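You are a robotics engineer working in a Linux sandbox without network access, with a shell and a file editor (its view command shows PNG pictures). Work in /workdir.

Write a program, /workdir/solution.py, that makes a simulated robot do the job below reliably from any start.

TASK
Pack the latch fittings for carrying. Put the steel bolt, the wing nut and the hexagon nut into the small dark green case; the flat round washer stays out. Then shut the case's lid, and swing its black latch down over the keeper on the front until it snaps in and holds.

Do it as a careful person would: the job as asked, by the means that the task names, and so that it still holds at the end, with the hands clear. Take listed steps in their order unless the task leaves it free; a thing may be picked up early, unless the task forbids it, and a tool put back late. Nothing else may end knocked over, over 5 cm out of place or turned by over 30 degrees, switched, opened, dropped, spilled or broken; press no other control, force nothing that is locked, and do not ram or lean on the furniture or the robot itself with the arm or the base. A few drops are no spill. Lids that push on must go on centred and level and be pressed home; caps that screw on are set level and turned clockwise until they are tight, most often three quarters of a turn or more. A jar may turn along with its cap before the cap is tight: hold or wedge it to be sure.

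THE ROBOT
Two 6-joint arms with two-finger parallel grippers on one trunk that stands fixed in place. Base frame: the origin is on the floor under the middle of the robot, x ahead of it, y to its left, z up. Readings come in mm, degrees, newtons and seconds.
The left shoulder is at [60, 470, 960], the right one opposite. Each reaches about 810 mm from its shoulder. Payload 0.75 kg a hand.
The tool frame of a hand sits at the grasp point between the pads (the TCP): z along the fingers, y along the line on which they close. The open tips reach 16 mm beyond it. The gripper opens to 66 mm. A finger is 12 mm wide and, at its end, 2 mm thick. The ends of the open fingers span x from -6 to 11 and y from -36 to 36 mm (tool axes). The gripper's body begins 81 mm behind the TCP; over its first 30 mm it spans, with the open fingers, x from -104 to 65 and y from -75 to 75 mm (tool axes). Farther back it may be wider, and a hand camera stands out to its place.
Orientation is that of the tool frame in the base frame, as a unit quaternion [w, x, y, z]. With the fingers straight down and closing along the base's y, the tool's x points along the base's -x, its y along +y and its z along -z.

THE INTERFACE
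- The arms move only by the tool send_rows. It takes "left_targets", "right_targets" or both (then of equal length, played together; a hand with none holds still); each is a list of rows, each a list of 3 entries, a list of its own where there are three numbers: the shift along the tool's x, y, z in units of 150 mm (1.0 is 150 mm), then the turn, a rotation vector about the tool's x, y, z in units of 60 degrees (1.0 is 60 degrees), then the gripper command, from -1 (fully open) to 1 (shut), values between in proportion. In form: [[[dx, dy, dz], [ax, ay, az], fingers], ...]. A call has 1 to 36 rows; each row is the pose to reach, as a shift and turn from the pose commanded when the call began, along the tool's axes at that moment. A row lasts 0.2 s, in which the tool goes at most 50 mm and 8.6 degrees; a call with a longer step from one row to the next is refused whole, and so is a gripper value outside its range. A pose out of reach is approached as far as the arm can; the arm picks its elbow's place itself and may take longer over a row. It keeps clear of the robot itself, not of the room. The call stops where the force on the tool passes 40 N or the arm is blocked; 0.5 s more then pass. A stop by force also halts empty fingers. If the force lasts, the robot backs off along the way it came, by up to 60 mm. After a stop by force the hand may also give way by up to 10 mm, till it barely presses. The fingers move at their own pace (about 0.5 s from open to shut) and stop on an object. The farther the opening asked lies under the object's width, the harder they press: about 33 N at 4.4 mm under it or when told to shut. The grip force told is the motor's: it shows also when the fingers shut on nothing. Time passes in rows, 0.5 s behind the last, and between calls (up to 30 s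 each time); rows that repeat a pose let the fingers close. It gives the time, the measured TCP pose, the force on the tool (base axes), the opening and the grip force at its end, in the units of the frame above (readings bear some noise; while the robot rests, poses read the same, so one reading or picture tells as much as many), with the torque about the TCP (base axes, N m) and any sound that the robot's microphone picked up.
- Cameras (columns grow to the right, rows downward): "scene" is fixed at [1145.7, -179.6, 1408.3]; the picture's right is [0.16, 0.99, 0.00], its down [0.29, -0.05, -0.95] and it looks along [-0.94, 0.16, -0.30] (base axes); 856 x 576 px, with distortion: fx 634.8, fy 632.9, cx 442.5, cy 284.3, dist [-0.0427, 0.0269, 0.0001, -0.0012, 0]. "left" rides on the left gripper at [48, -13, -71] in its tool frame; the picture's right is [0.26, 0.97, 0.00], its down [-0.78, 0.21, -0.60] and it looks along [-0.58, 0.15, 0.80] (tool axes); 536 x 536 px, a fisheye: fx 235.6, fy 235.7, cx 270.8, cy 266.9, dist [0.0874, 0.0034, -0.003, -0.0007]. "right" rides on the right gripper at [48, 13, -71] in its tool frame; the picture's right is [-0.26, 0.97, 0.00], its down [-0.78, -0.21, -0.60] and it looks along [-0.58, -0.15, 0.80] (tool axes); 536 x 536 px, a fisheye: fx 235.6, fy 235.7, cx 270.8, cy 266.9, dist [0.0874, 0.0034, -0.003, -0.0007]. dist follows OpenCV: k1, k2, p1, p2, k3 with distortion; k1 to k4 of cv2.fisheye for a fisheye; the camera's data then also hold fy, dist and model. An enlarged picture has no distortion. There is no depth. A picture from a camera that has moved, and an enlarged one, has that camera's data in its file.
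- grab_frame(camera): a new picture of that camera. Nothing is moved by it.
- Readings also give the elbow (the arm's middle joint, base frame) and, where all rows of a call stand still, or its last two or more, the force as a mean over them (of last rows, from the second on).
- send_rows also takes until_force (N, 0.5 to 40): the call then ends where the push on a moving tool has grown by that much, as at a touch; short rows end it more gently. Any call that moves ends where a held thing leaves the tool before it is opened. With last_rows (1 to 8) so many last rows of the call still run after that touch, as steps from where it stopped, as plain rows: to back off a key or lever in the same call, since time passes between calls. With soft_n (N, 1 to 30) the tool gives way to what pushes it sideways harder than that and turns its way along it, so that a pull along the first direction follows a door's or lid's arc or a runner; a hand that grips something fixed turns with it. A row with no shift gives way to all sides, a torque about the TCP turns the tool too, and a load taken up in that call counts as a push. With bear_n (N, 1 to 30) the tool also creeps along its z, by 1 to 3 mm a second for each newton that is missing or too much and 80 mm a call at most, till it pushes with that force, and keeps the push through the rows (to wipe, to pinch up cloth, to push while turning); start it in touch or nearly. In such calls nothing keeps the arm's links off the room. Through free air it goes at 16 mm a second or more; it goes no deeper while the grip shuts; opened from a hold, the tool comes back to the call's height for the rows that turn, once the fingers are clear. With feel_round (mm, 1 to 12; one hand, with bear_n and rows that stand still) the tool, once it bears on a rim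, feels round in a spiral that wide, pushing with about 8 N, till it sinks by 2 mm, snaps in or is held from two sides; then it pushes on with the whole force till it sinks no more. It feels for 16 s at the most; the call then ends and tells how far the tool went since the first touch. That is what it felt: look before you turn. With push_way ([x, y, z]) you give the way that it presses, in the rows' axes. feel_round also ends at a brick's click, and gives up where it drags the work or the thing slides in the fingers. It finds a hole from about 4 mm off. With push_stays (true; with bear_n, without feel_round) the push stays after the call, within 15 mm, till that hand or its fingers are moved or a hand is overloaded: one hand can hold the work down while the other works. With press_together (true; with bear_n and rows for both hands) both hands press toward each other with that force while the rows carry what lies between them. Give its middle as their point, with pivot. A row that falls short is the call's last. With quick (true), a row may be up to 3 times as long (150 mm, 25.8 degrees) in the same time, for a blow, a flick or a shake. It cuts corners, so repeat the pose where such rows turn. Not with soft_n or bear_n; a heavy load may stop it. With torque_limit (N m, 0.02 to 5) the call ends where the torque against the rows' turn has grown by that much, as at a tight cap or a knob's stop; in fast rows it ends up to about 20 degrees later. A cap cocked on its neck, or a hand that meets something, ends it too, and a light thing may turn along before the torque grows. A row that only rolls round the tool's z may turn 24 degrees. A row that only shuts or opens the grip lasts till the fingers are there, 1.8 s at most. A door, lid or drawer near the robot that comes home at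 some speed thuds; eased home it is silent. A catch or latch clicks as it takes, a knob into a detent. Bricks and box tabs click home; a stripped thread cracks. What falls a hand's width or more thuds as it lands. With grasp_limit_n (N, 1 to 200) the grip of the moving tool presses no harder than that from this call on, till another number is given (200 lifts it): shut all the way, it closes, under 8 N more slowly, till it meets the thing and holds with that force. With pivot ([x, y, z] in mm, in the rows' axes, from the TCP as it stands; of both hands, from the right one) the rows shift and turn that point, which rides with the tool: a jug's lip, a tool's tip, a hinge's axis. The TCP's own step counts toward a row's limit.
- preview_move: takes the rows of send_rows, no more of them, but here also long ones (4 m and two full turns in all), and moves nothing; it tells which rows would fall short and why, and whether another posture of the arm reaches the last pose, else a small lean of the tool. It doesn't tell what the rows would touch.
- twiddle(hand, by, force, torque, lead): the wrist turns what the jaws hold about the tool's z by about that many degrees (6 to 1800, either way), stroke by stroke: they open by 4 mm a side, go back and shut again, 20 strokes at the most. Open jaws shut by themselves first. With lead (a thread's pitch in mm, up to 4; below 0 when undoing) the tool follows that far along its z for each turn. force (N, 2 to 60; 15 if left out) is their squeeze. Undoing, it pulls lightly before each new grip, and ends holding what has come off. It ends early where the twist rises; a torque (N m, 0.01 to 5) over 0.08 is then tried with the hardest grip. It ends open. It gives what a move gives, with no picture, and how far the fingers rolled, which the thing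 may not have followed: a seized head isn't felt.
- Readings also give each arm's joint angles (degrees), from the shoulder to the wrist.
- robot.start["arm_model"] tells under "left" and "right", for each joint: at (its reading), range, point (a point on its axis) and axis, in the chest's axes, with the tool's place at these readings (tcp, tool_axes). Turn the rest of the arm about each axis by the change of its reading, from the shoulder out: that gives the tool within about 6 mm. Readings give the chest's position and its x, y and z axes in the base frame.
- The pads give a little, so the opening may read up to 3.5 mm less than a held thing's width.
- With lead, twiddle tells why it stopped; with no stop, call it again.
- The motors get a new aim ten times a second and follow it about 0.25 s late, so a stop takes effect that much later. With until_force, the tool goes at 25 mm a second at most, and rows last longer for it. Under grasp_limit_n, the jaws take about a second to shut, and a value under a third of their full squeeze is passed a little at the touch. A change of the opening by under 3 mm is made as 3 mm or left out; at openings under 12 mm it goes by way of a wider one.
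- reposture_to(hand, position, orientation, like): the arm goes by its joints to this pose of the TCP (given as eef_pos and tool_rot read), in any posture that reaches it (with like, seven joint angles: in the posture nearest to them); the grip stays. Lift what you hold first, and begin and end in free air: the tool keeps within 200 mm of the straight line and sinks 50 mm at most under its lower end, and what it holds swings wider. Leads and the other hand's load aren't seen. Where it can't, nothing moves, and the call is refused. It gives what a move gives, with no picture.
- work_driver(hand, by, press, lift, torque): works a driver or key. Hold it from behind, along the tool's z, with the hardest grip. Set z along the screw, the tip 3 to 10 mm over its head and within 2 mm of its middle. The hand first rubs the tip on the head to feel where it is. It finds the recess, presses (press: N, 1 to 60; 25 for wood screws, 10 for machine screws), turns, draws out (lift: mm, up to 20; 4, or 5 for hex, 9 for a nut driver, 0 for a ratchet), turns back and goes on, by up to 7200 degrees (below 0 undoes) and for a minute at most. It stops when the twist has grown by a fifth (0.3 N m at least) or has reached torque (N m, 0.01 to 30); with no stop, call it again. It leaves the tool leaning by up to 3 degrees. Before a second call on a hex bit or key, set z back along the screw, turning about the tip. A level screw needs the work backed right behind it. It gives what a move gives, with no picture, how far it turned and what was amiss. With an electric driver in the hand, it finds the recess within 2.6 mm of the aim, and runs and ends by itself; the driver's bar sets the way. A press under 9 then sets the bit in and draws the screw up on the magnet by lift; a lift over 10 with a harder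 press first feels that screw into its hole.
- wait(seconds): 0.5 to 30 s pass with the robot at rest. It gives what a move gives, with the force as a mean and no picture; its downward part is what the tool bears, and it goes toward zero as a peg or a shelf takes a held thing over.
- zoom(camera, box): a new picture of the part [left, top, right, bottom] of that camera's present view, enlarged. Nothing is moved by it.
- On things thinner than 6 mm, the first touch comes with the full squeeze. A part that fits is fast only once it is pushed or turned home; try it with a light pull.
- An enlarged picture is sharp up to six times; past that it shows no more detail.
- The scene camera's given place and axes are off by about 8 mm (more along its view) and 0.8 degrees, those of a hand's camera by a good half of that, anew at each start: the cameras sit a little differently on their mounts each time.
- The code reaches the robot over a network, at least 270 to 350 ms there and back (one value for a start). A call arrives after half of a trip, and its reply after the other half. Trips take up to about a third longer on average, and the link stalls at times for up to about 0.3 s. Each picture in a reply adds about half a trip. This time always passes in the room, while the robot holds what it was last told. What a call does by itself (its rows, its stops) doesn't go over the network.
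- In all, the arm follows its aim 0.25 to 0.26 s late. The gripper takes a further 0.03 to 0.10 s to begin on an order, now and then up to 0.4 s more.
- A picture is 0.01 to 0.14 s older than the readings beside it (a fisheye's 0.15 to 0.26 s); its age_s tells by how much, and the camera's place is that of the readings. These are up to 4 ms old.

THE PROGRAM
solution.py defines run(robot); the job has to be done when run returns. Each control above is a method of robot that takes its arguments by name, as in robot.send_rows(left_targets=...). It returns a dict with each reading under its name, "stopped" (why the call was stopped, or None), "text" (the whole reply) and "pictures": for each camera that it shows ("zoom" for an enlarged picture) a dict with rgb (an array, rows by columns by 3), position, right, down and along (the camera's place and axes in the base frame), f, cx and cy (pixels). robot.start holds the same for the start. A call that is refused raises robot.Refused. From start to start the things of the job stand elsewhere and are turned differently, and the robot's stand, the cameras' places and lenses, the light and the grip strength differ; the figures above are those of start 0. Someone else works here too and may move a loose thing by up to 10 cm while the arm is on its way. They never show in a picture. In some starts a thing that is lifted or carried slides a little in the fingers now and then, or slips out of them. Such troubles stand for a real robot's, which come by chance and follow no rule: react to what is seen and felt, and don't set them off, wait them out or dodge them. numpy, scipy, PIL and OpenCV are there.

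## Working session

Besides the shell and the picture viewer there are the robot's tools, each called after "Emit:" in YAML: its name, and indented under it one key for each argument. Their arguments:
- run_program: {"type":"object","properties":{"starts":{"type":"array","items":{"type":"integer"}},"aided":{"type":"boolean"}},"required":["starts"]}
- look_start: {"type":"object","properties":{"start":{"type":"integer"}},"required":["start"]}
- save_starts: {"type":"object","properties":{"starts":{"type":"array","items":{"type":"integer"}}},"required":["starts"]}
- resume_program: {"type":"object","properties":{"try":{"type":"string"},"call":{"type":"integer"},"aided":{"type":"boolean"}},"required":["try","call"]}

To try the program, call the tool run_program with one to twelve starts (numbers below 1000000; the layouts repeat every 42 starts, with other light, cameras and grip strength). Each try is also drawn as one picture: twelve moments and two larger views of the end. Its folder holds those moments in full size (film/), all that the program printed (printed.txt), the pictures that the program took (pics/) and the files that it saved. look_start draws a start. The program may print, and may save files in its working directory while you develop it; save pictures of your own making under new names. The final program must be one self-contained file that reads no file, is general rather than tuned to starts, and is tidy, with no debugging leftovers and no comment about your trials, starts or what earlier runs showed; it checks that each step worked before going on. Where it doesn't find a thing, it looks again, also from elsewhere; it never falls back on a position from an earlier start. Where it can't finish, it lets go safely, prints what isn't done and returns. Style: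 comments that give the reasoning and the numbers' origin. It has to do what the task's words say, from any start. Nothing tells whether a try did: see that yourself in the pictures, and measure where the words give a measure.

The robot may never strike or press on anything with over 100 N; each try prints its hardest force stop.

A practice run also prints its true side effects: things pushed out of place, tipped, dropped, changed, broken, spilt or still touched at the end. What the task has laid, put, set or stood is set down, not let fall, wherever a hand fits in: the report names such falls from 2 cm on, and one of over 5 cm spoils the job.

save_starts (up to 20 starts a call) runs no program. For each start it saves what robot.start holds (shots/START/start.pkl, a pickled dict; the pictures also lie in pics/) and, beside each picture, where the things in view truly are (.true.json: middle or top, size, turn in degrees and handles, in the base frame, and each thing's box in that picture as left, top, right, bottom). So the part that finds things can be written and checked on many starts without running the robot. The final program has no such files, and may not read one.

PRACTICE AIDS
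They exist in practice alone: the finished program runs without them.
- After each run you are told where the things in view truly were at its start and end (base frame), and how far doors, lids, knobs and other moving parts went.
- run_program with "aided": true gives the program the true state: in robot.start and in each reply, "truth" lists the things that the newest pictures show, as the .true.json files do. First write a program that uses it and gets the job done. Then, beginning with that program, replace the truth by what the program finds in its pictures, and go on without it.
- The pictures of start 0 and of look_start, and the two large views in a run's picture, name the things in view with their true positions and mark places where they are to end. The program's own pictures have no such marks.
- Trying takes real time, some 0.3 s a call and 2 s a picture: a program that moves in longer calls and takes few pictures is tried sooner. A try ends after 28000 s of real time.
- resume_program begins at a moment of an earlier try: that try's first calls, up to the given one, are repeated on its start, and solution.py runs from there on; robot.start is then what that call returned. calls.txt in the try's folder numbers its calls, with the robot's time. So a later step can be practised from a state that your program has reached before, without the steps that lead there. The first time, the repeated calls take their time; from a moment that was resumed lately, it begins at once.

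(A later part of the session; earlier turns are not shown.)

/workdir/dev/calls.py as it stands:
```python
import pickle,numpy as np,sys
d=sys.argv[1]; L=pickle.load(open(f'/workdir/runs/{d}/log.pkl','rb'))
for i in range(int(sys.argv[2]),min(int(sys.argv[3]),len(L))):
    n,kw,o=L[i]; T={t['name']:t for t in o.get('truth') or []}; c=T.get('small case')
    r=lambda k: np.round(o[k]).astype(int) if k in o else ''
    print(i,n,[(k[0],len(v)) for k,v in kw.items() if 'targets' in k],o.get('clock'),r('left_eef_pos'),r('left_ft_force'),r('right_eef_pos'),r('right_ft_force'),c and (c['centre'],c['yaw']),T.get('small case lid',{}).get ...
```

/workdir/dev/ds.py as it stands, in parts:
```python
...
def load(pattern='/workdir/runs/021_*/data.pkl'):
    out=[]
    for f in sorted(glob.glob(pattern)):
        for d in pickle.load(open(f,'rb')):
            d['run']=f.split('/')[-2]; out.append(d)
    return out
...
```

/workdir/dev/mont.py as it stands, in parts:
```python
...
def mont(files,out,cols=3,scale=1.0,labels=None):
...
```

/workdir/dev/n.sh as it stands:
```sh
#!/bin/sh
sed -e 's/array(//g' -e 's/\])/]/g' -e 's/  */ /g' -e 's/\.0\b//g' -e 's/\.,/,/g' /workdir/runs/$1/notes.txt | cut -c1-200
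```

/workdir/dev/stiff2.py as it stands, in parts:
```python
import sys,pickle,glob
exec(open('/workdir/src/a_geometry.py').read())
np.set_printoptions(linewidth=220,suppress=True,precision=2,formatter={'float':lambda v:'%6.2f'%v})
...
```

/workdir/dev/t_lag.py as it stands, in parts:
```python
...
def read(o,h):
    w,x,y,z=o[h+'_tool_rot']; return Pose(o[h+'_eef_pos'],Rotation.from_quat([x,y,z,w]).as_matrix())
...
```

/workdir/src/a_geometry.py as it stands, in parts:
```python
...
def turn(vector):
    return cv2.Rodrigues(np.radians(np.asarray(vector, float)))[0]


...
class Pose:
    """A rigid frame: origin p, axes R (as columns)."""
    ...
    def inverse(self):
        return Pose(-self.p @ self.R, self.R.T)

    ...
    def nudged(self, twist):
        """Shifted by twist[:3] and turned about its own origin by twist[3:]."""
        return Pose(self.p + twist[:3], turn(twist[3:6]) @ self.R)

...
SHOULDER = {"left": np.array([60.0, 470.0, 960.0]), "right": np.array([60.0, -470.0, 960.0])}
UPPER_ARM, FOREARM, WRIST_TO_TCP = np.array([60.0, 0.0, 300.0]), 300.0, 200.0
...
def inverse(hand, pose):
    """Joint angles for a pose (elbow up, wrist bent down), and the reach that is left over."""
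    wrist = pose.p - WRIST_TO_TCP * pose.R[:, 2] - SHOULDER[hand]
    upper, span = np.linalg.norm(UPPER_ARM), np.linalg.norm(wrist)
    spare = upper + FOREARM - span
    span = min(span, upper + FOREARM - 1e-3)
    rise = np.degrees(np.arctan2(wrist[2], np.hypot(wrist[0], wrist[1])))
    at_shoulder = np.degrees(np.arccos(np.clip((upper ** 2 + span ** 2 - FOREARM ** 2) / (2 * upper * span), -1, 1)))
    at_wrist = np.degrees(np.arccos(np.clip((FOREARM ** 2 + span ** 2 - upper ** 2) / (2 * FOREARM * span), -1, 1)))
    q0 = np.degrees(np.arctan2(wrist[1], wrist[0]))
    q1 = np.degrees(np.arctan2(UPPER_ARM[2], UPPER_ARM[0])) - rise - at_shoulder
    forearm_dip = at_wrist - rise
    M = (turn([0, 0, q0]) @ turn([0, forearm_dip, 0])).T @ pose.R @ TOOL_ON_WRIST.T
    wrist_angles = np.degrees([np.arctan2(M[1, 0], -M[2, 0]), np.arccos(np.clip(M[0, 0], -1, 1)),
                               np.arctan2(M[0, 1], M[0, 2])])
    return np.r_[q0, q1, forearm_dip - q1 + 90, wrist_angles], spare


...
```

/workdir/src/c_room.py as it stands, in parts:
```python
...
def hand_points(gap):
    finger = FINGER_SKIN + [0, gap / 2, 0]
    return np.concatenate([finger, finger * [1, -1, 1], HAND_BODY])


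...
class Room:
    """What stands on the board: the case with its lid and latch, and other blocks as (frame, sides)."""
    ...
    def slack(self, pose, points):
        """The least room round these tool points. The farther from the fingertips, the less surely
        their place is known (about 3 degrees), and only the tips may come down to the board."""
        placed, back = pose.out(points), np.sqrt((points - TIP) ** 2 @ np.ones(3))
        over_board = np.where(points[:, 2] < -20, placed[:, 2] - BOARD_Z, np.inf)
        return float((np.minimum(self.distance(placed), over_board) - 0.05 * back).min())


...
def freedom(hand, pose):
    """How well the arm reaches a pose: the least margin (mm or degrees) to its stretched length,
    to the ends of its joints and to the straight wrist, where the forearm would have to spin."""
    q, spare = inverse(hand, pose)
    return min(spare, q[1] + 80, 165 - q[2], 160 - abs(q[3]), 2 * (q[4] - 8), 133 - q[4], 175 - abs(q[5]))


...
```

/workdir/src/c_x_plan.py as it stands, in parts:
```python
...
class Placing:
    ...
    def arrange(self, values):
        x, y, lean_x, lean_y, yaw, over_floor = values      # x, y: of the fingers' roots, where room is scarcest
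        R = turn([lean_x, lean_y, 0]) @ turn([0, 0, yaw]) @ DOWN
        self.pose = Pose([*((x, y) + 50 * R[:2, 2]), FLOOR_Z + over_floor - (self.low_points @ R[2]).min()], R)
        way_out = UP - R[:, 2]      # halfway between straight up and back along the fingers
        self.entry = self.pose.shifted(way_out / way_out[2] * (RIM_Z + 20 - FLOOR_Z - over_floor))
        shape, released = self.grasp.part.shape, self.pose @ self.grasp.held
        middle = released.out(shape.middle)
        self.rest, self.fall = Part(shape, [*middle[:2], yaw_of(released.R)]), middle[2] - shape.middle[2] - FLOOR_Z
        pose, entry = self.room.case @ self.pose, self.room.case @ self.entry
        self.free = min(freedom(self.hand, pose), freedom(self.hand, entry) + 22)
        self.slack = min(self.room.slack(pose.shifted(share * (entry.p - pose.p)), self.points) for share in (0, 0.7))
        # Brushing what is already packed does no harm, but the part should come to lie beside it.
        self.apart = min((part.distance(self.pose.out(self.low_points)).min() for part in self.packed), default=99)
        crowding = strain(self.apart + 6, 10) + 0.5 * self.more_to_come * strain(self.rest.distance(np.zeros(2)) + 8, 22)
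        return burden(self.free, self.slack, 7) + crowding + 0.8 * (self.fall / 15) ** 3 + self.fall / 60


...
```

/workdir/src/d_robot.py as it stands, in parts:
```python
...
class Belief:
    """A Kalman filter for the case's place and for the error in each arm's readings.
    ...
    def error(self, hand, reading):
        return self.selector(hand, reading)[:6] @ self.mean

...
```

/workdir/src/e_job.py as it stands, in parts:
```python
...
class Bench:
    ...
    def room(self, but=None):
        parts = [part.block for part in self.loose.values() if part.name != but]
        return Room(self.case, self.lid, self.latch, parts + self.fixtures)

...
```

Emit:
run_program:
  starts: [21,22,32,1]
  aided: true

```text
start 21: the program ran to its end; ended at 405 s after 137 calls; force stops 2, the hardest at 48 N; side effects: bit case was pushed out of place; picture: runs/031_start21/film.png
truly, at the start (base frame, mm): bolt middle [466.0, 53.0, 930.0], turned -27.0 degrees; small case middle [527.0, -88.0, 958.0], turned -95.0 degrees; wing nut middle [349.0, -224.0, 931.0], turned 122.0 degrees; nut middle [582.0, 155.0, 925.0], turned 106.0 degrees; small case lid middle [629.0, -97.0, 1054.0], turned to 105.0 degrees (shut 0.0, open 105.0); small case latch middle [648.0, -99.0, 1139.0], turned to 80.0 degrees (shut 0.0, open 80.0); glue spreader middle [625.0, 505.0, 1021.0], turned -65.0 degrees; cut-off glue bottle middle [625.0, 505.0, 885.0], turned -90.0 degrees; used sanding disc middle [585.0, 355.0, 851.0], turned -90.0 degrees; laminate chip middle [440.0, -415.0, 751.0], turned -30.0 degrees; grinder pad middle [585.0, 355.0, 844.0], turned to 0.0 degrees (shut 0.0, open 360.0)
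truly, at the end (base frame, mm): bolt middle [465.0, 29.0, 934.0], turned -9.0 degrees; small case middle [440.0, 51.0, 958.0], turned -97.0 degrees; small case lid middle [542.0, 39.0, 1054.0], turned to 105.0 degrees (shut 0.0, open 105.0); small case latch middle [560.0, 37.0, 1139.0], turned to 80.0 degrees (shut 0.0, open 80.0); glue spreader middle [625.0, 505.0, 1021.0], turned -65.0 degrees; laminate chip middle [440.0, -415.0, 751.0], turned -30.0 degrees; used sanding disc middle [585.0, 355.0, 851.0], turned -90.0 degrees; cut-off glue bottle middle [625.0, 505.0, 885.0], turned -90.0 degrees; grinder pad middle [585.0, 355.0, 844.0], turned to 0.0 degrees (shut 0.0, open 360.0)
truly, parts that move: small case lid turns from 0 (shut) to 105 (open) degrees: 105 at the start, 105 to 105 on the way, 105 at the end; small case latch turns from 0 (shut) to 80 (open) degrees: 80 at the start, 80 to 80 on the way, 80 at the end; grinder pad turns from 0 (shut) to 360 (open) degrees: 0 at the start, 0 to 0 on the way, 0 at the end
UNFINISHED not found: [], not taken: ['nut']
['wing nut', 'bolt'] [] 138 54 675

start 22: the program ran to its end; ended at 848 s after 303 calls; force stops 0; side effects: bit case was pushed out of place; picture: runs/031_start22/film.png
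truly, at the start (base frame, mm): bolt middle [541.0, 174.0, 930.0], turned 42.0 degrees; small case middle [456.0, -83.0, 958.0], turned -94.0 degrees; wing nut middle [639.0, -202.0, 931.0], turned 122.0 degrees; nut middle [675.0, 222.0, 925.0], turned -177.0 degrees; small case lid middle [559.0, -91.0, 1054.0], turned to 105.0 degrees (shut 0.0, open 105.0); small case latch middle [577.0, -92.0, 1139.0], turned to 80.0 degrees (shut 0.0, open 80.0); glue spreader middle [675.0, 555.0, 1021.0], turned -65.0 degrees
truly, at the end (base frame, mm): small case middle [352.0, 9.0, 958.0], turned -99.0 degrees; small case lid middle [453.0, -7.0, 1054.0], turned to 105.0 degrees (shut 0.0, open 105.0); small case latch middle [471.0, -10.0, 1139.0], turned to 80.0 degrees (shut 0.0, open 80.0); glue spreader middle [675.0, 555.0, 1021.0], turned -65.0 degrees
truly, parts that move: small case lid turns from 0 (shut) to 105 (open) degrees: 105 at the start, 105 to 105 on the way, 105 at the end; small case latch turns from 0 (shut) to 80 (open) degrees: 80 at the start, 80 to 80 on the way, 80 at the end; grinder pad turns from 0 (shut) to 360 (open) degrees: 0 at the start, 0 to 0 on the way, 0 at the end; grinder switch slides from 0 (shut) to 11 (open) mm: 0 at the start, 0 to 0 on the way, 0 at the end
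UNFINISHED not found: ['bolt'], not taken: ['wing nut', 'nut']
[] [] 304 150 1222

start 32: the program ran to its end; ended at 444 s after 165 calls; force stops 0; side effects: none; picture: runs/031_start32/film.png
truly, at the start (base frame, mm): bolt middle [466.0, 311.0, 930.0], turned 174.0 degrees; small case middle [429.0, 144.0, 958.0], turned -90.0 degrees; wing nut middle [350.0, -129.0, 931.0], turned -157.0 degrees; nut middle [545.0, 152.0, 925.0], turned -140.0 degrees; small case lid middle [532.0, 145.0, 1054.0], turned to 105.0 degrees (shut 0.0, open 105.0); small case latch middle [550.0, 145.0, 1139.0], turned to 80.0 degrees (shut 0.0, open 80.0); glue spreader middle [625.0, 655.0, 1021.0], turned -65.0 degrees; used sanding disc middle [585.0, 505.0, 851.0], turned -90.0 degrees; grinder pad middle [585.0, 505.0, 844.0], turned to 0.0 degrees (shut 0.0, open 360.0)
truly, at the end (base frame, mm): small case middle [425.0, 124.0, 958.0], turned -87.0 degrees; wing nut middle [427.0, 115.0, 930.0], turned 50.0 degrees; nut middle [452.0, 123.0, 933.0], turned -100.0 degrees; small case lid middle [430.0, 124.0, 1015.0], turned to -0.0 degrees (shut 0.0, open 105.0); small case latch middle [357.0, 120.0, 987.0], turned to -0.0 degrees (shut 0.0, open 80.0); glue spreader middle [625.0, 655.0, 1021.0], turned -65.0 degrees; used sanding disc middle [585.0, 505.0, 851.0], turned -90.0 degrees; grinder pad middle [585.0, 505.0, 844.0], turned to 0.0 degrees (shut 0.0, open 360.0)
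truly, parts that move: small case lid turns from 0 (shut) to 105 (open) degrees: 105 at the start, -0 to 105 on the way, -0 at the end; small case latch turns from 0 (shut) to 80 (open) degrees: 80 at the start, -0 to 80 on the way, -0 at the end; grinder pad turns from 0 (shut) to 360 (open) degrees: 0 at the start, 0 to 0 on the way, 0 at the end
['bolt', 'wing nut', 'nut'] ['click'] 166 61 680

start 1: the program ran to its end; ended at 524 s after 176 calls; force stops 0; side effects: none; picture: runs/031_start1/film.png
truly, at the start (base frame, mm): bolt middle [405.0, 249.0, 930.0], turned -127.0 degrees; small case middle [475.0, 56.0, 958.0], turned -98.0 degrees; wing nut middle [516.0, -149.0, 931.0], turned -177.0 degrees; nut middle [464.0, 229.0, 925.0], turned 121.0 degrees; small case lid middle [577.0, 42.0, 1054.0], turned to 105.0 degrees (shut 0.0, open 105.0); small case latch middle [595.0, 40.0, 1139.0], turned to 80.0 degrees (shut 0.0, open 80.0); glue spreader middle [575.0, 655.0, 1021.0], turned -65.0 degrees; used sanding disc middle [535.0, 505.0, 851.0], turned -90.0 degrees; grinder pad middle [535.0, 505.0, 844.0], turned to 0.0 degrees (shut 0.0, open 360.0); cut-off glue bottle middle [575.0, 655.0, 885.0], turned -90.0 degrees
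truly, at the end (base frame, mm): bolt middle [458.0, 78.0, 934.0], turned 168.0 degrees; small case middle [454.0, 53.0, 958.0], turned -102.0 degrees; wing nut middle [465.0, 37.0, 935.0], turned -9.0 degrees; nut middle [475.0, 54.0, 929.0], turned -137.0 degrees; small case lid middle [459.0, 52.0, 1015.0], turned to -0.0 degrees (shut 0.0, open 105.0); small case latch middle [387.0, 67.0, 987.0], turned to -0.0 degrees (shut 0.0, open 80.0); glue spreader middle [575.0, 655.0, 1021.0], turned -65.0 degrees; used sanding disc middle [535.0, 505.0, 851.0], turned -90.0 degrees; cut-off glue bottle middle [575.0, 655.0, 885.0], turned -90.0 degrees
truly, parts that move: small case lid turns from 0 (shut) to 105 (open) degrees: 105 at the start, -0 to 105 on the way, -0 at the end; small case latch turns from 0 (shut) to 80 (open) degrees: 80 at the start, -0 to 80 on the way, -0 at the end; grinder pad turns from 0 (shut) to 360 (open) degrees: 0 at the start, 0 to 0 on the way, 0 at the end
['nut', 'wing nut', 'bolt'] ['click'] 177 52 816
```

```bash
cd /workdir && dev/n.sh 031_start21 | grep -v '] case \(left\|right\) 0 \[(105, [0-9]\{3\}' | cut -c1-170 | head -120
```

```text
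[2 p1] case right 100 [(105, 361, 405)] (1, [ 1. , 2.8, 4.8, 1.7, -1.1, -0.1, 75.1, -84.7, -5.2])
[5 p3] examine right [ 348. -221.] [('wing nut', False, 5.7, [ 346.8, -223.1, 122.7])]
[6 p4] examine right [441. 67.] []
[7 p5] examine right [ 556.5 -257. ] [('washer', False, 4.6, [ 550.8, -257. , -2. ])]
[8 p6] examine right [ 693. -351.5] []
[9 p7] examine right [ 580.5 -360.5] []
[10 p8] examine right [ 687. -411.5] []
[11 p9] examine right [706.5 247. ] []
[13 p10] mount right [-0.8 -0.4 9.4 0.2 -0.3 -0.4] 168 182
[17 p12] examine left [582. 155.5] [('nut', False, 4.6, [574.1, 159.8, 48.5])]
[18 p13] examine left [439.5 62.5] []
[19 p14] examine left [ 312. -290.] []
[20 p15] examine left [553.5 230.5] [('nut', True, 3.9, [570. , 248.7, 171.6])]
[21 p16] examine left [ 705. -119.] []
[22 p17] examine left [688.5 214. ] []
[23 p18] examine left [489. 35.5] []
[25 p19] mount left [ 1.7 1.8 -3.2 0.1 -0.4 -0. ] 177 182
[28 p21] examine left [588. 155.5] [('nut', False, 4.7, [580.6, 158.8, 47.9])]
[29 p22] examine left [454.5 52. ] []
[30 p23] examine left [495. 34.] []
[31 p24] examine left [669. 244.] [('wing nut', False, 3.3, [648.9, 242.6, 172.3])]
[32 p25] examine left [667.5 344.5] []
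[33 p26] examine left [ 316.5 -287. ] []
[34 p27] examine left [ 304.5 -237.5] []
[38 p29] examine right [ 352.5 -233. ] [('wing nut', False, 4.5, [ 351. , -234.1, 125.1])]
[39 p30] examine right [447. 67.] [('bolt', False, 5, [457.8, 54.3, 335.5])]
[39 p30] grasp bolt right 3.4 [169. 28.8 -22. ] 34 12
[41 p31] examine right [457.8 54.3] [('bolt', False, 6.5, [470.9, 44.5, 332.6])]
[45 p31] touch 5 [ 1.7 -8.3 -10.8] 12.5
[47 p31] touch 5 [ 2.6 -7.2 -7.2] 9.6
[48 p31] gripped bolt 9.1
[49 p31] placing 1.5 [25.6 5.6 12.8 99. ] [ 13.3 -14.2 4.8]
[50 p31] REPLY stopped in row 15 (right hand): the force on the tool passed its limit at 48 N (the readings are from after the stop); the commanded pose is now the measur
[52 p32] TRUE bolt [466, 53, 930] -> [497, -102, 999] 1 34
[52 p32] TRUE small case [527, -88, 958] -> [538, -131, 958] -91 0
[52 p32] case right 0 [(105, 3, 121)] (0, [-0.1, -0.5, 0.1, -0. , -0.1, -0.2, 0. , 0.1, 0.2])
[52 p32] case right 25 [(105, 6, 100)] (0, [-0.1, 0. , -0. , -0. , -0. , -0. , -0.3, -0.6, 4.3])
[53 p32] REPLY stopped in row 3 (right hand): the force on the tool passed its limit at 40 N (the readings are from after the stop); the commanded pose is now the measure
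[55 p33] TRUE bolt [497, -102, 999] -> [314, -254, 1201] -140 56
[55 p33] case right 0 [(105, 99, 172)] (36, [-8.7, 20.2, 4.1, 2.8, 0.5, 1.2, 1.3, -1.5, 1.2])
[55 p33] case right 25 [(105, 111, 172)] (4, [ 0.5, 2.3, 3.8, 0.3, -0.1, 0.2, 13.7, -37.7, 4.8])
[55 p33] placing 0.8 [32.8 6.2 11.2 99. ] [ 12.9 -19.6 -0.4]
[57 p34] TRUE bolt [314, -254, 1201] -> [542, -142, 1012] -2 30
[57 p34] case right 25 [(105, 142, 168)] (8, [ 1.4, 1.5, -10.9, -0.4, -0.5, 0.1, 2.7, -10.8, 0.3])
[61 p34] down [ 1. -1.2 2.4] 8.5
[62 p34] packed bolt
[63 p34] grasp wing nut right 1.2 [124.9 0.1 0. ] 60 34
[65 p35] TRUE bolt [542, -142, 1012] -> [562, -151, 934] -2 0
[65 p35] examine right [ 351. -234.1] [('wing nut', False, 5.9, [ 355.3, -232.8, 124.2])]
[67 p35] touch 5 [-0.8 -0.6 -0.6] 0.6
[68 p35] gripped wing nut 11.6
[69 p35] placing 1.8 [26.8 6.1 14.8 4.9] [ 12.1 8.5 -177.5]
[71 p36] TRUE bolt [562, -151, 934] -> [559, -150, 934] 0 0
[71 p36] TRUE small case [537, -132, 958] -> [531, -132, 958] -89 0
[71 p36] TRUE wing nut [349, -224, 931] -> [515, -149, 940] -178 9
[71 p36] case right 0 [(105, 3, 4)] (1, [-1.4, 2.2, -0.2, 0.2, 0.1, 0.1, 0.5, -0.3, 0.2])
[71 p36] case right 25 [(105, 3, 4)] (0, [-0. , 0.1, -0.1, 0. , 0. , 0. , 1.8, -3.3, 0.4])
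[74 p37] TRUE bolt [559, -150, 934] -> [554, -151, 934] 0 0
[74 p37] TRUE small case [531, -132, 958] -> [525, -133, 958] -89 0
[74 p37] TRUE wing nut [515, -149, 940] -> [311, -253, 1205] 37 24
[79 p37] down [ 0. -0.5 -1.6] 11.4
[80 p37] packed wing nut
[81 p37] grasp nut right 28.4 [ 50. -50. -0.] -60 6
[84 p38] TRUE wing nut [311, -253, 1205] -> [548, -121, 935] -177 0
[87 p38] wall 3.2 [-45. 150. 8.7] [ 0.2 -2.3 -0.1]
[91 p39] TRUE bolt [554, -151, 934] -> [513, -2, 934] 7 0
[91 p39] TRUE small case [525, -133, 958] -> [483, 12, 958] -80 0
[91 p39] TRUE wing nut [548, -121, 935] -> [504, 27, 935] -169 0
[91 p39] slid [-41.1 146. 8.3]
[91 p39] grasp nut left 6.7 [-72.3 -31. -0.1] 52 12
[94 p40] TRUE nut [582, 155, 925] -> [510, 149, 925] 107 0
[94 p40] examine left [580.6 158.8] []
[96 p42] examine left [501. 130.] [('nut', False, 3.5, [509.2, 149.9, 49.6])]
[96 p42] grasp nut left 6.5 [105.6 9.5 -0. ] 38 16
[102 p43] wall 3.2 [-45. 37.6 -17.7] [ 3.5 0.3 -5.5]
[106 p44] TRUE bolt [513, -2, 934] -> [465, 29, 934] -9 0
[106 p44] TRUE small case [483, 12, 958] -> [440, 51, 958] -97 0
[106 p44] TRUE wing nut [504, 27, 935] -> [464, 59, 935] 175 0
[106 p44] slid [-85.7 183.2 -8.4]
[106 p44] grasp nut left 0.9 [-72.1 -36.2 -0.1] 79 12
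[108 p45] examine left [509.2 149.9] [('nut', False, 4.4, [518.8, 148.9, 44. ])]
[112 p45] touch 5 [-3.2 6.3 0.2] 1.8
[113 p45] gripped nut 15.3
[114 p45] placing 1.7 [37.8 6.8 12.9 -5.8] [ 24.1 15. -70.2]
[116 p46] TRUE nut [510, 149, 925] -> [462, 61, 1027] -6 54
[122 p46] down [-0.5 2.8 -0.1] 15.3
[123 p46] packed nut
[127 p47] TRUE wing nut [465, 59, 935] -> [461, 63, 935] 175 0
[127 p47] TRUE nut [462, 61, 1027] -> [471, 78, 933] 44 90
[128 p48] inside [('wing nut', False, 5.7, [19.8, 15.4]), ('bolt', False, 3.9, [ 20.5, -20.4])]
[131 p50] examine left [ 319.5 -278. ] []
[132 p51] examine left [574.5 226. ] [('nut', True, 3.7, [588.6, 241.8, 171.8])]
[132 p51] grasp nut left 0.6 [ -8.1 -11.9 -0.7] 40 13
[134 p52] examine left [588.6 241.8] []
[136 p54] examine left [651. 47.5] [('nut', True, 3.5, [664.4, 18.3, 120.3])]
[136 p54] grasp nut right 31.6 [ 76.3 -49.3 -15.1] -39 1
[136 p54] grasp nut right 31.6 [ 76.3 -49.3 -15.1] -39 1
[136 p54] grasp nut right 31.6 [ 76.3 -49.3 -15.1] -39 1
[136 p54] grasp nut right 31.6 [ 76.3 -49.3 -15.1] -39 1
[136 p54] grasp nut right 31.6 [ 76.3 -49.3 -15.1] -39 1
[136 p54] grasp nut right 31.6 [ 76.3 -49.3 -15.1] -39 1
[136 p54] grasp nut right 31.6 [ 76.3 -49.3 -15.1] -39 1
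[136 p54] grasp nut right 31.6 [ 76.3 -49.3 -15.1] -39 1
[136 p54] grasp nut right 31.6 [ 76.3 -49.3 -15.1] -39 1
[136 p54] grasp nut right 31.6 [ 76.3 -49.3 -15.1] -39 1
[136 p54] grasp nut right 31.6 [ 76.3 -49.3 -15.1] -39 1
[136 p54] UNFINISHED not found: [], not taken: ['nut']
```

View /workdir/runs/031_start21/film.png

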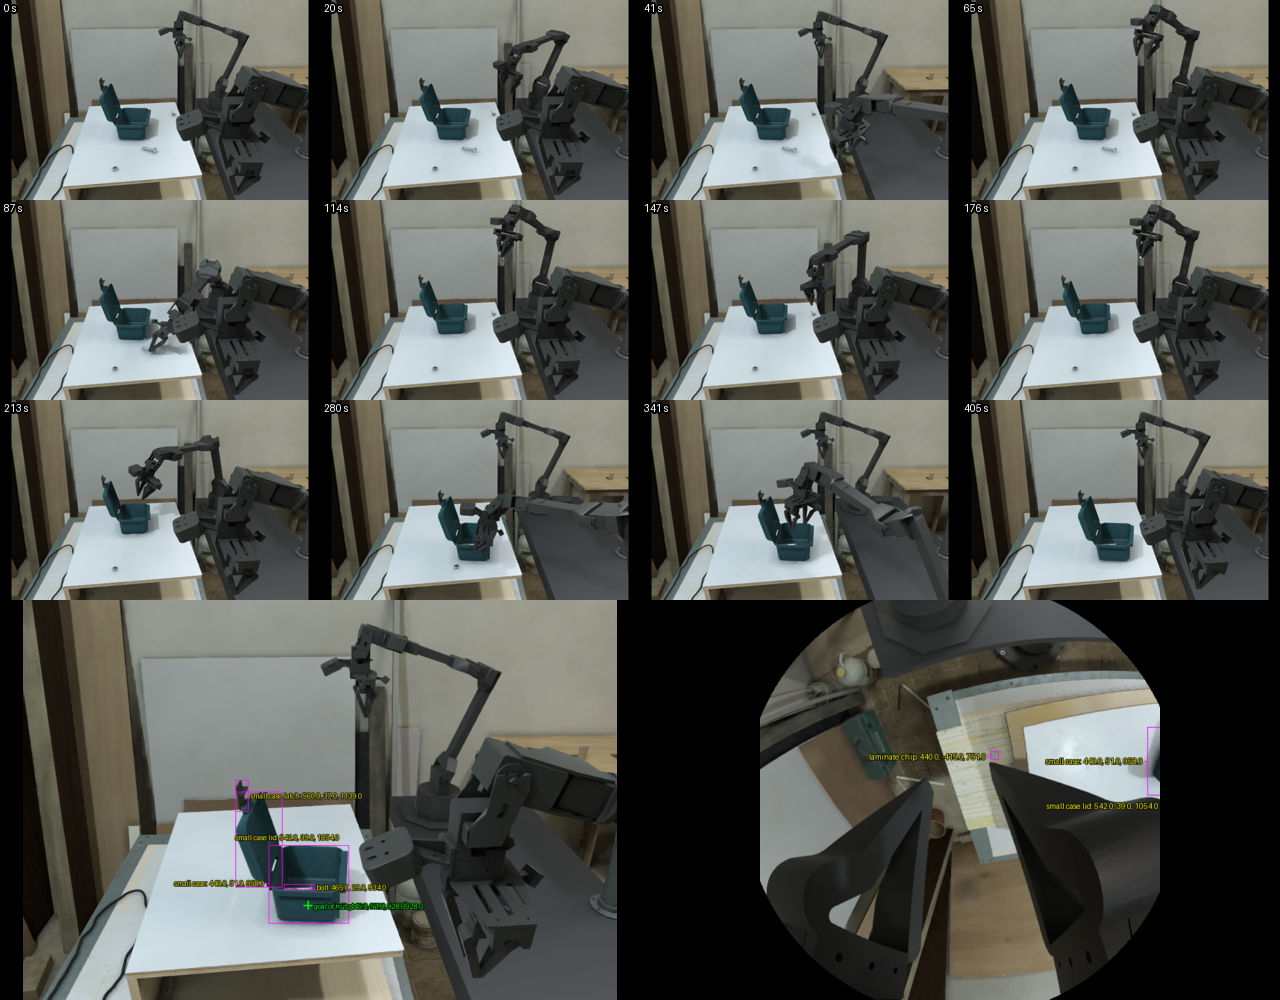

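```bash
cd /workdir && python dev/calls.py 031_start21 40 80 | cut -c1-190 | sed -e 's/  */ /g' -e 's/\.0\b//g' -e "s/\[ 30[0-9] 4[67][0-9] 115[0-9]\] \[[^]]*\]//"
```

```text
40 send_rows [('r', 30)] 76.9  [420 49 970] [-13 -24 -4] ([527, -88, 958], -95) 105 80 
41 zoom [] None ([527, -88, 958], -95) 105 80 
42 send_rows [('r', 3)] 82.4  [432 40 966] [14 27 3] ([527, -88, 958], -95) 105 80 
43 send_rows [('r', 2)] 83.7  [432 39 965] [ 1 1 -7] ([527, -88, 958], -95) 105 80 
44 send_rows [('r', 2)] 84.9  [430 41 969] [ 6 11 -4] ([527, -88, 958], -95) 105 80 
45 send_rows [('r', 8)] 87.4  [459 56 937] [-14 -21 8] ([527, -87, 958], -95) 105 80 
46 send_rows [('r', 3)] 89.1  [460 56 934] [-10 -11 8] ([527, -87, 958], -95) 105 80 
47 send_rows [('r', 3)] 90.6  [461 56 934] [-6 -5 13] ([527, -87, 958], -95) 105 80 
48 send_rows [('r', 3)] 92.2  [463 54 934] [-13 -17 9] ([527, -87, 958], -95) 105 80 
49 send_rows [('r', 6)] 94.3  [432 38 963] [15 26 1] ([527, -87, 958], -95) 105 80 
50 send_rows [('r', 15)] 102.5  [ 489 -100 1011] [-10 -11 -7] ([537, -125, 958], -92) 105 80 stopped in row 15 (right hand): the force on the tool passe
51 send_rows [('r', 3)] 104  [ 490 -106 1009] [-11 0 30] ([538, -131, 958], -91) 105 80 
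52 grab_frame [] None ([538, -131, 958], -91) 105 80 
53 send_rows [('r', 34)] 106.3  [ 490 -107 1009] [2 3 3] ([538, -131, 958], -91) 105 80 stopped in row 3 (right hand): the force on the tool passed it
54 send_rows [('r', 34)] 114.1  [ 317 -256 1213] [10 9 13] ([537, -132, 958], -91) 105 80 
55 grab_frame [] None ([537, -132, 958], -91) 105 80 
56 send_rows [('r', 34)] 126.6  [ 534 -145 1022] [-22 -17 -9] ([537, -132, 958], -91) 105 80 
57 grab_frame [] None ([537, -132, 958], -91) 105 80 
58 send_rows [('r', 3)] 129  [ 535 -156 1035] [23 18 8] ([537, -132, 958], -91) 105 80 
59 send_rows [('r', 2)] 130.2  [ 536 -156 1036] [ 8 4 -2] ([537, -132, 958], -91) 105 80 
60 send_rows [('r', 2)] 131.5  [ 537 -152 1038] [20 13 4] ([537, -132, 958], -91) 105 80 
61 send_rows [('r', 9)] 134.2  [ 550 -155 953] [4 3 6] ([537, -132, 958], -91) 105 80 
62 send_rows [('r', 3)] 136.3  [ 550 -154 952] [14 10 4] ([537, -132, 958], -91) 105 80 
63 send_rows [('r', 9)] 139  [ 536 -156 1038] [-23 -18 -12] ([537, -132, 958], -91) 105 80 
64 send_rows [('r', 16)] 146.7  [ 344 -225 993] [2 1 8] ([537, -132, 958], -91) 105 80 
65 zoom [] None ([537, -132, 958], -91) 105 80 
66 send_rows [('r', 2)] 150.4  [ 349 -226 990] [-12 -9 -2] ([537, -132, 958], -91) 105 80 
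67 send_rows [('r', 8)] 152.8  [ 349 -224 936] [ 4 3 20] ([537, -132, 958], -91) 105 80 
68 send_rows [('r', 3)] 154.5  [ 348 -224 937] [ 4 3 19] ([537, -132, 958], -91) 105 80 
69 send_rows [('r', 6)] 156.6  [ 347 -226 990] [-1 0 -9] ([537, -132, 958], -91) 105 80 
70 send_rows [('r', 19)] 165.5  [ 512 -152 949] [-22 -17 -6] ([531, -132, 958], -89) 105 80 
71 grab_frame [] None ([531, -132, 958], -89) 105 80 
72 send_rows [('r', 36)] 175.5  [ 319 -253 1212] [11 8 12] ([525, -133, 958], -89) 105 80 
73 send_rows [('r', 4)] 177.2  [ 315 -255 1212] [10 6 11] ([525, -133, 958], -89) 105 80 
74 grab_frame [] None ([525, -133, 958], -89) 105 80 
75 send_rows [('r', 35)] 185.9  [ 523 -136 1001] [-18 -15 -8] ([525, -133, 958], -89) 105 80 
76 send_rows [('r', 4)] 187.6  [ 524 -133 1000] [20 17 8] ([525, -133, 958], -89) 105 80 
77 send_rows [('r', 4)] 189.3  [ 521 -134 998] [-10 -9 -5] ([525, -133, 958], -89) 105 80 
78 send_rows [('r', 4)] 191  [ 522 -134 998] [-20 -16 -7] ([525, -133, 958], -89) 105 80 
79 send_rows [('r', 6)] 193.1  [ 540 -128 946] [28 22 5] ([525, -133, 958], -89) 105 80 
```

```bash
cd /workdir && dev/n.sh 031_start22 | grep -v '] case \(left\|right\) 0 \[(105, [0-9]\{3\}' | grep -v 'examine.*\[\]$' | cut -c1-150 | head -70
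```

```text
[2 p1] case right 100 [(105, 355, 383)] (0, [ 1.3, 0.2, -4.8, -0.6, 0.2, 0.1, -10.4, -70.4, -1.8])
[5 p3] examine right [ 640.5 -179. ] [('wing nut', False, 4.8, [ 631.3, -179.9, 125.2])]
[6 p4] examine right [ 595.5 -185. ] [('wing nut', False, 5.3, [ 631.5, -179.8, 125.3]), ('washer', False, 4.6, [ 592.1, -189.8, -3.3])]
[12 p9] mount right [-3.3 -2.9 8.3 0.3 -0.4 -0.2] 143 182
[14 p10] mount right [-5.5 -6.9 17. 0.5 -0.6 -1.2] 130 182
[16 p11] mount right [-3.4 -3.2 8.2 0.1 -0.3 -0.3] 153 182
[16 p11] case right 0 [(105, 51, 51)] (2, [-3.5, 3.6, 1.9, -0.5, -0.1, -0.8, 1.9, -4.9, -0.6])
[16 p11] case right 25 [(105, 49, 50)] (0, [ 0.1, -0.2, 1. , -0.3, -0.2, -0.3, 3.4, -8.5, 0.1])
[20 p13] examine left [685.5 224.5] [('nut', False, 4.6, [677.6, 225.7, 3.9])]
[21 p14] examine left [528. 161.5] [('bolt', False, 8.1, [536.4, 174. , 42.9])]
[23 p15] mount left [ 2.5 -0.9 7. 0.1 -0.1 -0.1] 178 182
[23 p15] grasp bolt left 12 [-137.3 4.9 5.8] 39 30
[29 p16] wall 3.1 [-45. 111.4 -3.8] [ 2.4 -1.5 0.9]
[33 p17] TRUE small case [456, -83, 958] -> [410, 25, 958] -98 0
[33 p17] slid [-44.3 108.5 -3.3]
[33 p17] grasp bolt left 0.3 [42.6 -4.4 -6.4] 39 12
[36 p18] examine left [536.4 174. ] [('bolt', False, 5.3, [530.4, 167.2, 42.7])]
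[38 p18] touch 5 [-1.3 -1.3 -1.8] 2
[40 p18] touch 5 [-1.6 -1.4 -0.9] 1.1
[41 p18] gripped bolt 8.4
[42 p18] placing 0.5 [35.2 6.6 9. 99. ] [ 1.8 14.3 -179.8]
[45 p19] TRUE bolt [541, 174, 930] -> [405, 46, 1032] 171 14
[49 p19] down [ 1.9 -0.2 -0. ] 8.4
[50 p19] packed bolt
[51 p19] grasp wing nut right 5.7 [-17.4 -37.1 1.6] 33 9
[54 p20] TRUE bolt [405, 46, 1032] -> [409, 40, 934] 172 0
[56 p20] wall 3.4 [-45. -35. 0.3] [ 1.6 1.5 -0.6]
[60 p21] TRUE bolt [409, 40, 934] -> [364, 7, 934] 173 0
[60 p21] TRUE small case [410, 25, 958] -> [366, -7, 958] -98 0
[60 p21] slid [-88.8 76.7 -3.1]
[60 p21] grasp wing nut right 3.2 [-17.6 -36.3 2.2] 32 9
[63 p22] examine right [ 631.5 -179.8] [('wing nut', False, 3.2, [ 636.9, -206.8, 133.6])]
[65 p23] examine right [ 636.9 -206.8] [('wing nut', False, 5, [ 635.7, -205.2, 122.1])]
[67 p23] touch 5 [-1.5 1.8 -2.4] 2.9
[69 p23] touch 5 [-2.4 3.4 0.3] 1.6
[70 p23] gripped wing nut 11.5
[71 p23] placing 0.5 [37.9 6.8 10.2 6.5] [ 24.9 -14.9 0. ]
[74 p24] TRUE wing nut [639, -202, 931] -> [379, -24, 1033] -2 50
[76 p24] down [ 1. 0.5 -0.8] 11.5
[77 p24] packed wing nut
[78 p24] grasp nut left 0.7 [ 2.1 -37.7 -0.5] 39 21
[82 p25] TRUE wing nut [379, -24, 1033] -> [398, -13, 935] -44 74
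[82 p25] examine left [677.6 225.7] [('nut', False, 4.9, [672.7, 220. , 3.1])]
[84 p25] touch 5 [-1.6 -0.8 0.1] 1
[85 p25] gripped nut 15.4
[86 p25] placing 1.1 [38.8 6.1 14.1 1.8] [ 34.8 12.9 -179.9]
[89 p26] TRUE nut [675, 222, 925] -> [390, 4, 1024] -9 57
[91 p26] down [ 1.8 0.9 -0.1] 15.4
[92 p26] packed nut
[97 p27] TRUE nut [390, 4, 1024] -> [413, 3, 929] -7 0
[98 p28] inside [('bolt', False, 5.9, [ 2.7, 12. ])]
[102 p30] examine left [613.5 272.5] [('nut', True, 3.9, [646.9, 274.3, -2.4])]
[104 p32] examine left [717. 277.] [('wing nut', False, 3.3, [703. , 276.2, -1.2])]
[104 p32] grasp wing nut left 1.1 [ 4.9 -41.9 5.1] 38 11
[108 p35] examine left [714. 274.] [('bolt', False, 4.1, [698.9, 288.3, 83.5])]
[113 p39] examine left [654. 319.] [('bolt', False, 3.8, [617.4, 316. , 183. ])]
[114 p40] examine left [508.5 313. ] [('bolt', False, 3.5, [532. , 312. , 2.8])]
[115 p41] examine left [718.5 278.5] [('wing nut', False, 3.9, [704.7, 277.1, -1.4])]
[115 p41] grasp bolt left 1.9 [ 21.8 -36.6 22. ] 64 11
[124 p48] examine left [507. 313.] [('nut', True, 3.9, [521.1, 311.3, 2.2])]
[125 p49] examine left [652.5 320.5] [('bolt', False, 3.8, [615.7, 316.9, 183.5])]
[125 p49] grasp bolt left 2.4 [ 28.5 -37.3 22. ] 44 10
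[135 p57] examine left [651. 322.] [('bolt', False, 3.6, [616.3, 317.9, 183.2])]
[135 p57] grasp bolt left 2.5 [ 28.5 -38.5 22. ] 46 10
[144 p64] examine left [651. 322.] [('bolt', False, 3.4, [615.5, 317.8, 183.1])]
[144 p64] grasp bolt left 2.5 [ 29.1 -37.9 22. ] 44 10
[172 p85] case left 0 [(105, 64, 75)] (10, [ 2.7, -1.6, -10.7, 0.5, -0. , 0.3, 1. , -1.1, -0.4])
[179 p90] case right 0 [(105, 43, 67)] (23, [ -3.5, -0.3, -10. , -2.3, 0.3, -0.4, -2.6, -0.2, -0. ])
[179 p90] case right 25 [(105, 36, 68)] (10, [-1.6, -0.1, -4.8, -1.8, -0.2, -0.2, -2.3, 1.5, -2. ])
[184 p92] case left 0 [(105, 61, 76)] (4, [ 2.3, -2. , 1.6, -1.1, 0.3, -0.6, 1.2, 0.2, 0.1])
```

```bash
cd /workdir && cat dev/lay.py | head -20; cat > dev/rows.py <<'EOF'
exec(open('/workdir/dev/lay.py').read().split("if __name__")[0])
d=sys.argv[1]; L=pickle.load(open(f'/workdir/runs/{d}/log.pkl','rb')); S=pickle.load(open(f'/workdir/runs/{d}/snaps.pkl','rb'))
np.set_printoptions(suppress=True,precision=0,linewidth=200)
for i in map(int,sys.argv[2].split(',')):
    n,kw,o=L[i]; s=S[i-1]; B=Belief(); B.mean=np.array(s['mean'])
    for h in SHOULDER:
        if h+'_targets' not in kw: continue
        c=Pose(*s['arms'][h]['command']); print(i,h,'case',B.mean[:3],'err',B.error(h,c)); room=Room(B.case,s['lid'],s['latch'])
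        pts=np.r_[hand_points(o[h+'_finger_gap']),np.array(s['arms'][h]['load']).reshape(-1,3)]
        for r in kw[h+'_targets'][::int(sys.argv[3]) if len(sys.argv)>3 else 1]+kw[h+'_targets'][-1:]:
            p=c@Pose(150*np.array(r[0]),turn(60*np.array(r[1]))); q,sp=inverse(h,p)
            print('  ',p.p,q,round(sp),'slack',round(room.slack(p.nudged(B.error(h,p)),pts)))
        print('  end',np.array(o[h+'_eef_pos']),np.array(o[h+'_joint angles']),o['text'].split('\n')[-1][:200])
EOF
python dev/rows.py 031_start21 70,76,50 2
```

```text
import sys,pickle,glob,json
exec(''.join(open(f).read() for f in sorted(glob.glob('/workdir/src/*.py'))))
np.set_printoptions(linewidth=200,suppress=True,precision=1)
def layout(s):
    T={}
    for c in ('left','right','scene'):
        T.update({t['name']:t for t in json.load(open(f'/workdir/shots/{s}/pics/000_{c}.true.json'))['things']})
    return T
def place(t,off=0): return [t['centre'][0],t['centre'][1],wrap(t['yaw']+off)]
if __name__=='__main__':
    for s in range(42):
        T=layout(s); print(s,*[f"{n[:4]} {tuple(int(v) for v in place(T[n],90 if n=='small case' else 0))}" if n in T else n+' -' for n in ('small case','bolt','nut','wing nut','washer')])
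70 right case [ 546. -141.    1.] err [ 4. -4.  1.  2. -2.  0.]
   [ 353. -224.  996.] [ 40.   7.  94.  -0.  81. -85.] 150 slack 77
   [ 371. -214. 1006.] [ 40.  10.  88.  -1.  83. -91.] 131 slack 81
   [ 403. -197. 1024.] [  40.   15.   77.   -2.   87. -102.] 98 slack 62
   [ 438. -179. 1045.] [  39.   21.   64.   -4.   91. -116.] 63 slack 44
   [ 469. -166. 1064.] [  39.   27.   50.   -6.   95. -129.] 35 slack 54
   [ 489. -159. 1077.] [  39.   33.   40.   -7.   98. -140.] 18 slack 66
   [ 499. -156. 1083.] [  38.   35.   34.   -8.  100. -146.] 11 slack 73
   [ 507. -151. 1058.] [  38.   39.   31.   -8.  101. -147.] 9 slack 48
   [ 513. -149.  992.] [  38.   47.   29.   -8.  103. -147.] 7 slack 2
   [ 512. -150.  951.] [  38.   53.   27.   -8.  105. -148.] 6 slack -8
   [ 512. -150.  951.] [  38.   53.   27.   -8.  105. -148.] 6 slack -8
  end [ 512. -152.  949.] [  38.   53.    0.   27.   -8.  105. -147.] stops so far: 2, the hardest at 48 N
76 right case [ 544. -139.    0.] err [ 9. -5.  5.  1. -2. -1.]
   [ 522. -134. 1016.] [  39.   46.   27.   -8.   99. -148.] 6 slack 19
   [ 522. -131. 1015.] [  39.   46.   27.   -7.   99. -148.] 6 slack 19
   [ 522. -131. 1015.] [  39.   46.   27.   -7.   99. -148.] 6 slack 19
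  end [ 524. -133. 1000.] [  38.   48.    0.   28.   -7.   99. -148.] stops so far: 2, the hardest at 48 N
50 right case [529. -92.  -4.] err [ 0. -8. 12.  2. -1.  1.]
   [ 430.   39. 1001.] [ 61.  40.  48. -26.  67. -96.] 30 slack 32
   [ 424.   32. 1062.] [  61.   42.   32.  -24.   81. -103.] 10 slack 64
   [ 429.   21. 1074.] [  60.   43.   28.  -23.   84. -106.] 6 slack 73
   [ 453.  -12. 1043.] [  56.   45.   27.  -19.   89. -115.] 6 slack 38
   [ 470.  -43. 1013.] [  52.   47.   28.  -17.   93. -123.] 6 slack 12
   [484. -76. 985.] [  48.   49.   27.  -14.   98. -131.] 6 slack -6
   [ 495. -114.  956.] [  43.   52.   27.  -11.  103. -139.] 6 slack -8
   [ 496. -121.  951.] [  42.   53.   27.  -11.  104. -141.] 6 slack -8
   [ 496. -121.  951.] [  42.   53.   27.  -11.  104. -141.] 6 slack -8
  end [ 489. -100. 1011.] [  45.   48.    0.   24.  -11.  103. -140.] stopped in row 15 (right hand): the force on the tool passed its limit at 48 N (the readings are from after the stop); the commanded pose is now the measured one
```

```bash
cd /workdir && python - <<'EOF'
p='/workdir/src/a_geometry.py'; s=open(p).read()
s=s.replace('''    """Joint angles for a pose (elbow up, wrist bent down), and the reach that is left over."""''','''    """Joint angles for a pose (elbow up, wrist bent down), and how much shorter the arm is than when
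    straight. A pose out of reach is approached as far as the elbow's end allows."""''')
s=s.replace("span = min(span, upper + FOREARM - 1e-3)","span = min(span, upper + FOREARM - 6)")
open(p,'w').write(s)
p='/workdir/src/c_x_plan.py'; s=open(p).read()
s=s.replace("self.free = min(freedom(self.hand, pose), freedom(self.hand, entry) + 22)","self.free = min(freedom(self.hand, pose), 2 * freedom(self.hand, entry) + 4)")
open(p,'w').write(s)
EOF
ls runs/031_start21/pics | head -8; python - <<'EOF'
import sys,glob,cv2,numpy as np
sys.path.insert(0,'/workdir/dev'); from mont import mont
def pics(r): return [f for f in sorted(glob.glob(f'/workdir/runs/{r}/pics/*.png')) if not f.split('/')[-1].startswith('000')]
ims=[]
for r,ps in (('031_start21',(15,24,51,54,48,13)),('031_start22',(30,32,35,39,40,28))):
    F=pics(r); print(len(F))
    for p in ps:
        im=cv2.resize(cv2.imread(F[p-1]),(380,380)); cv2.putText(im,f'{r[-2:]} p{p}',(5,20),0,0.6,(0,0,255),2); ims.append(im)
mont(ims,'/tmp/m.png',cols=4)
EOF
```

```text
000_left.json
000_left.png
000_right.json
000_right.png
000_scene.json
000_scene.png
002_right.json
002_right.png
54
150
```

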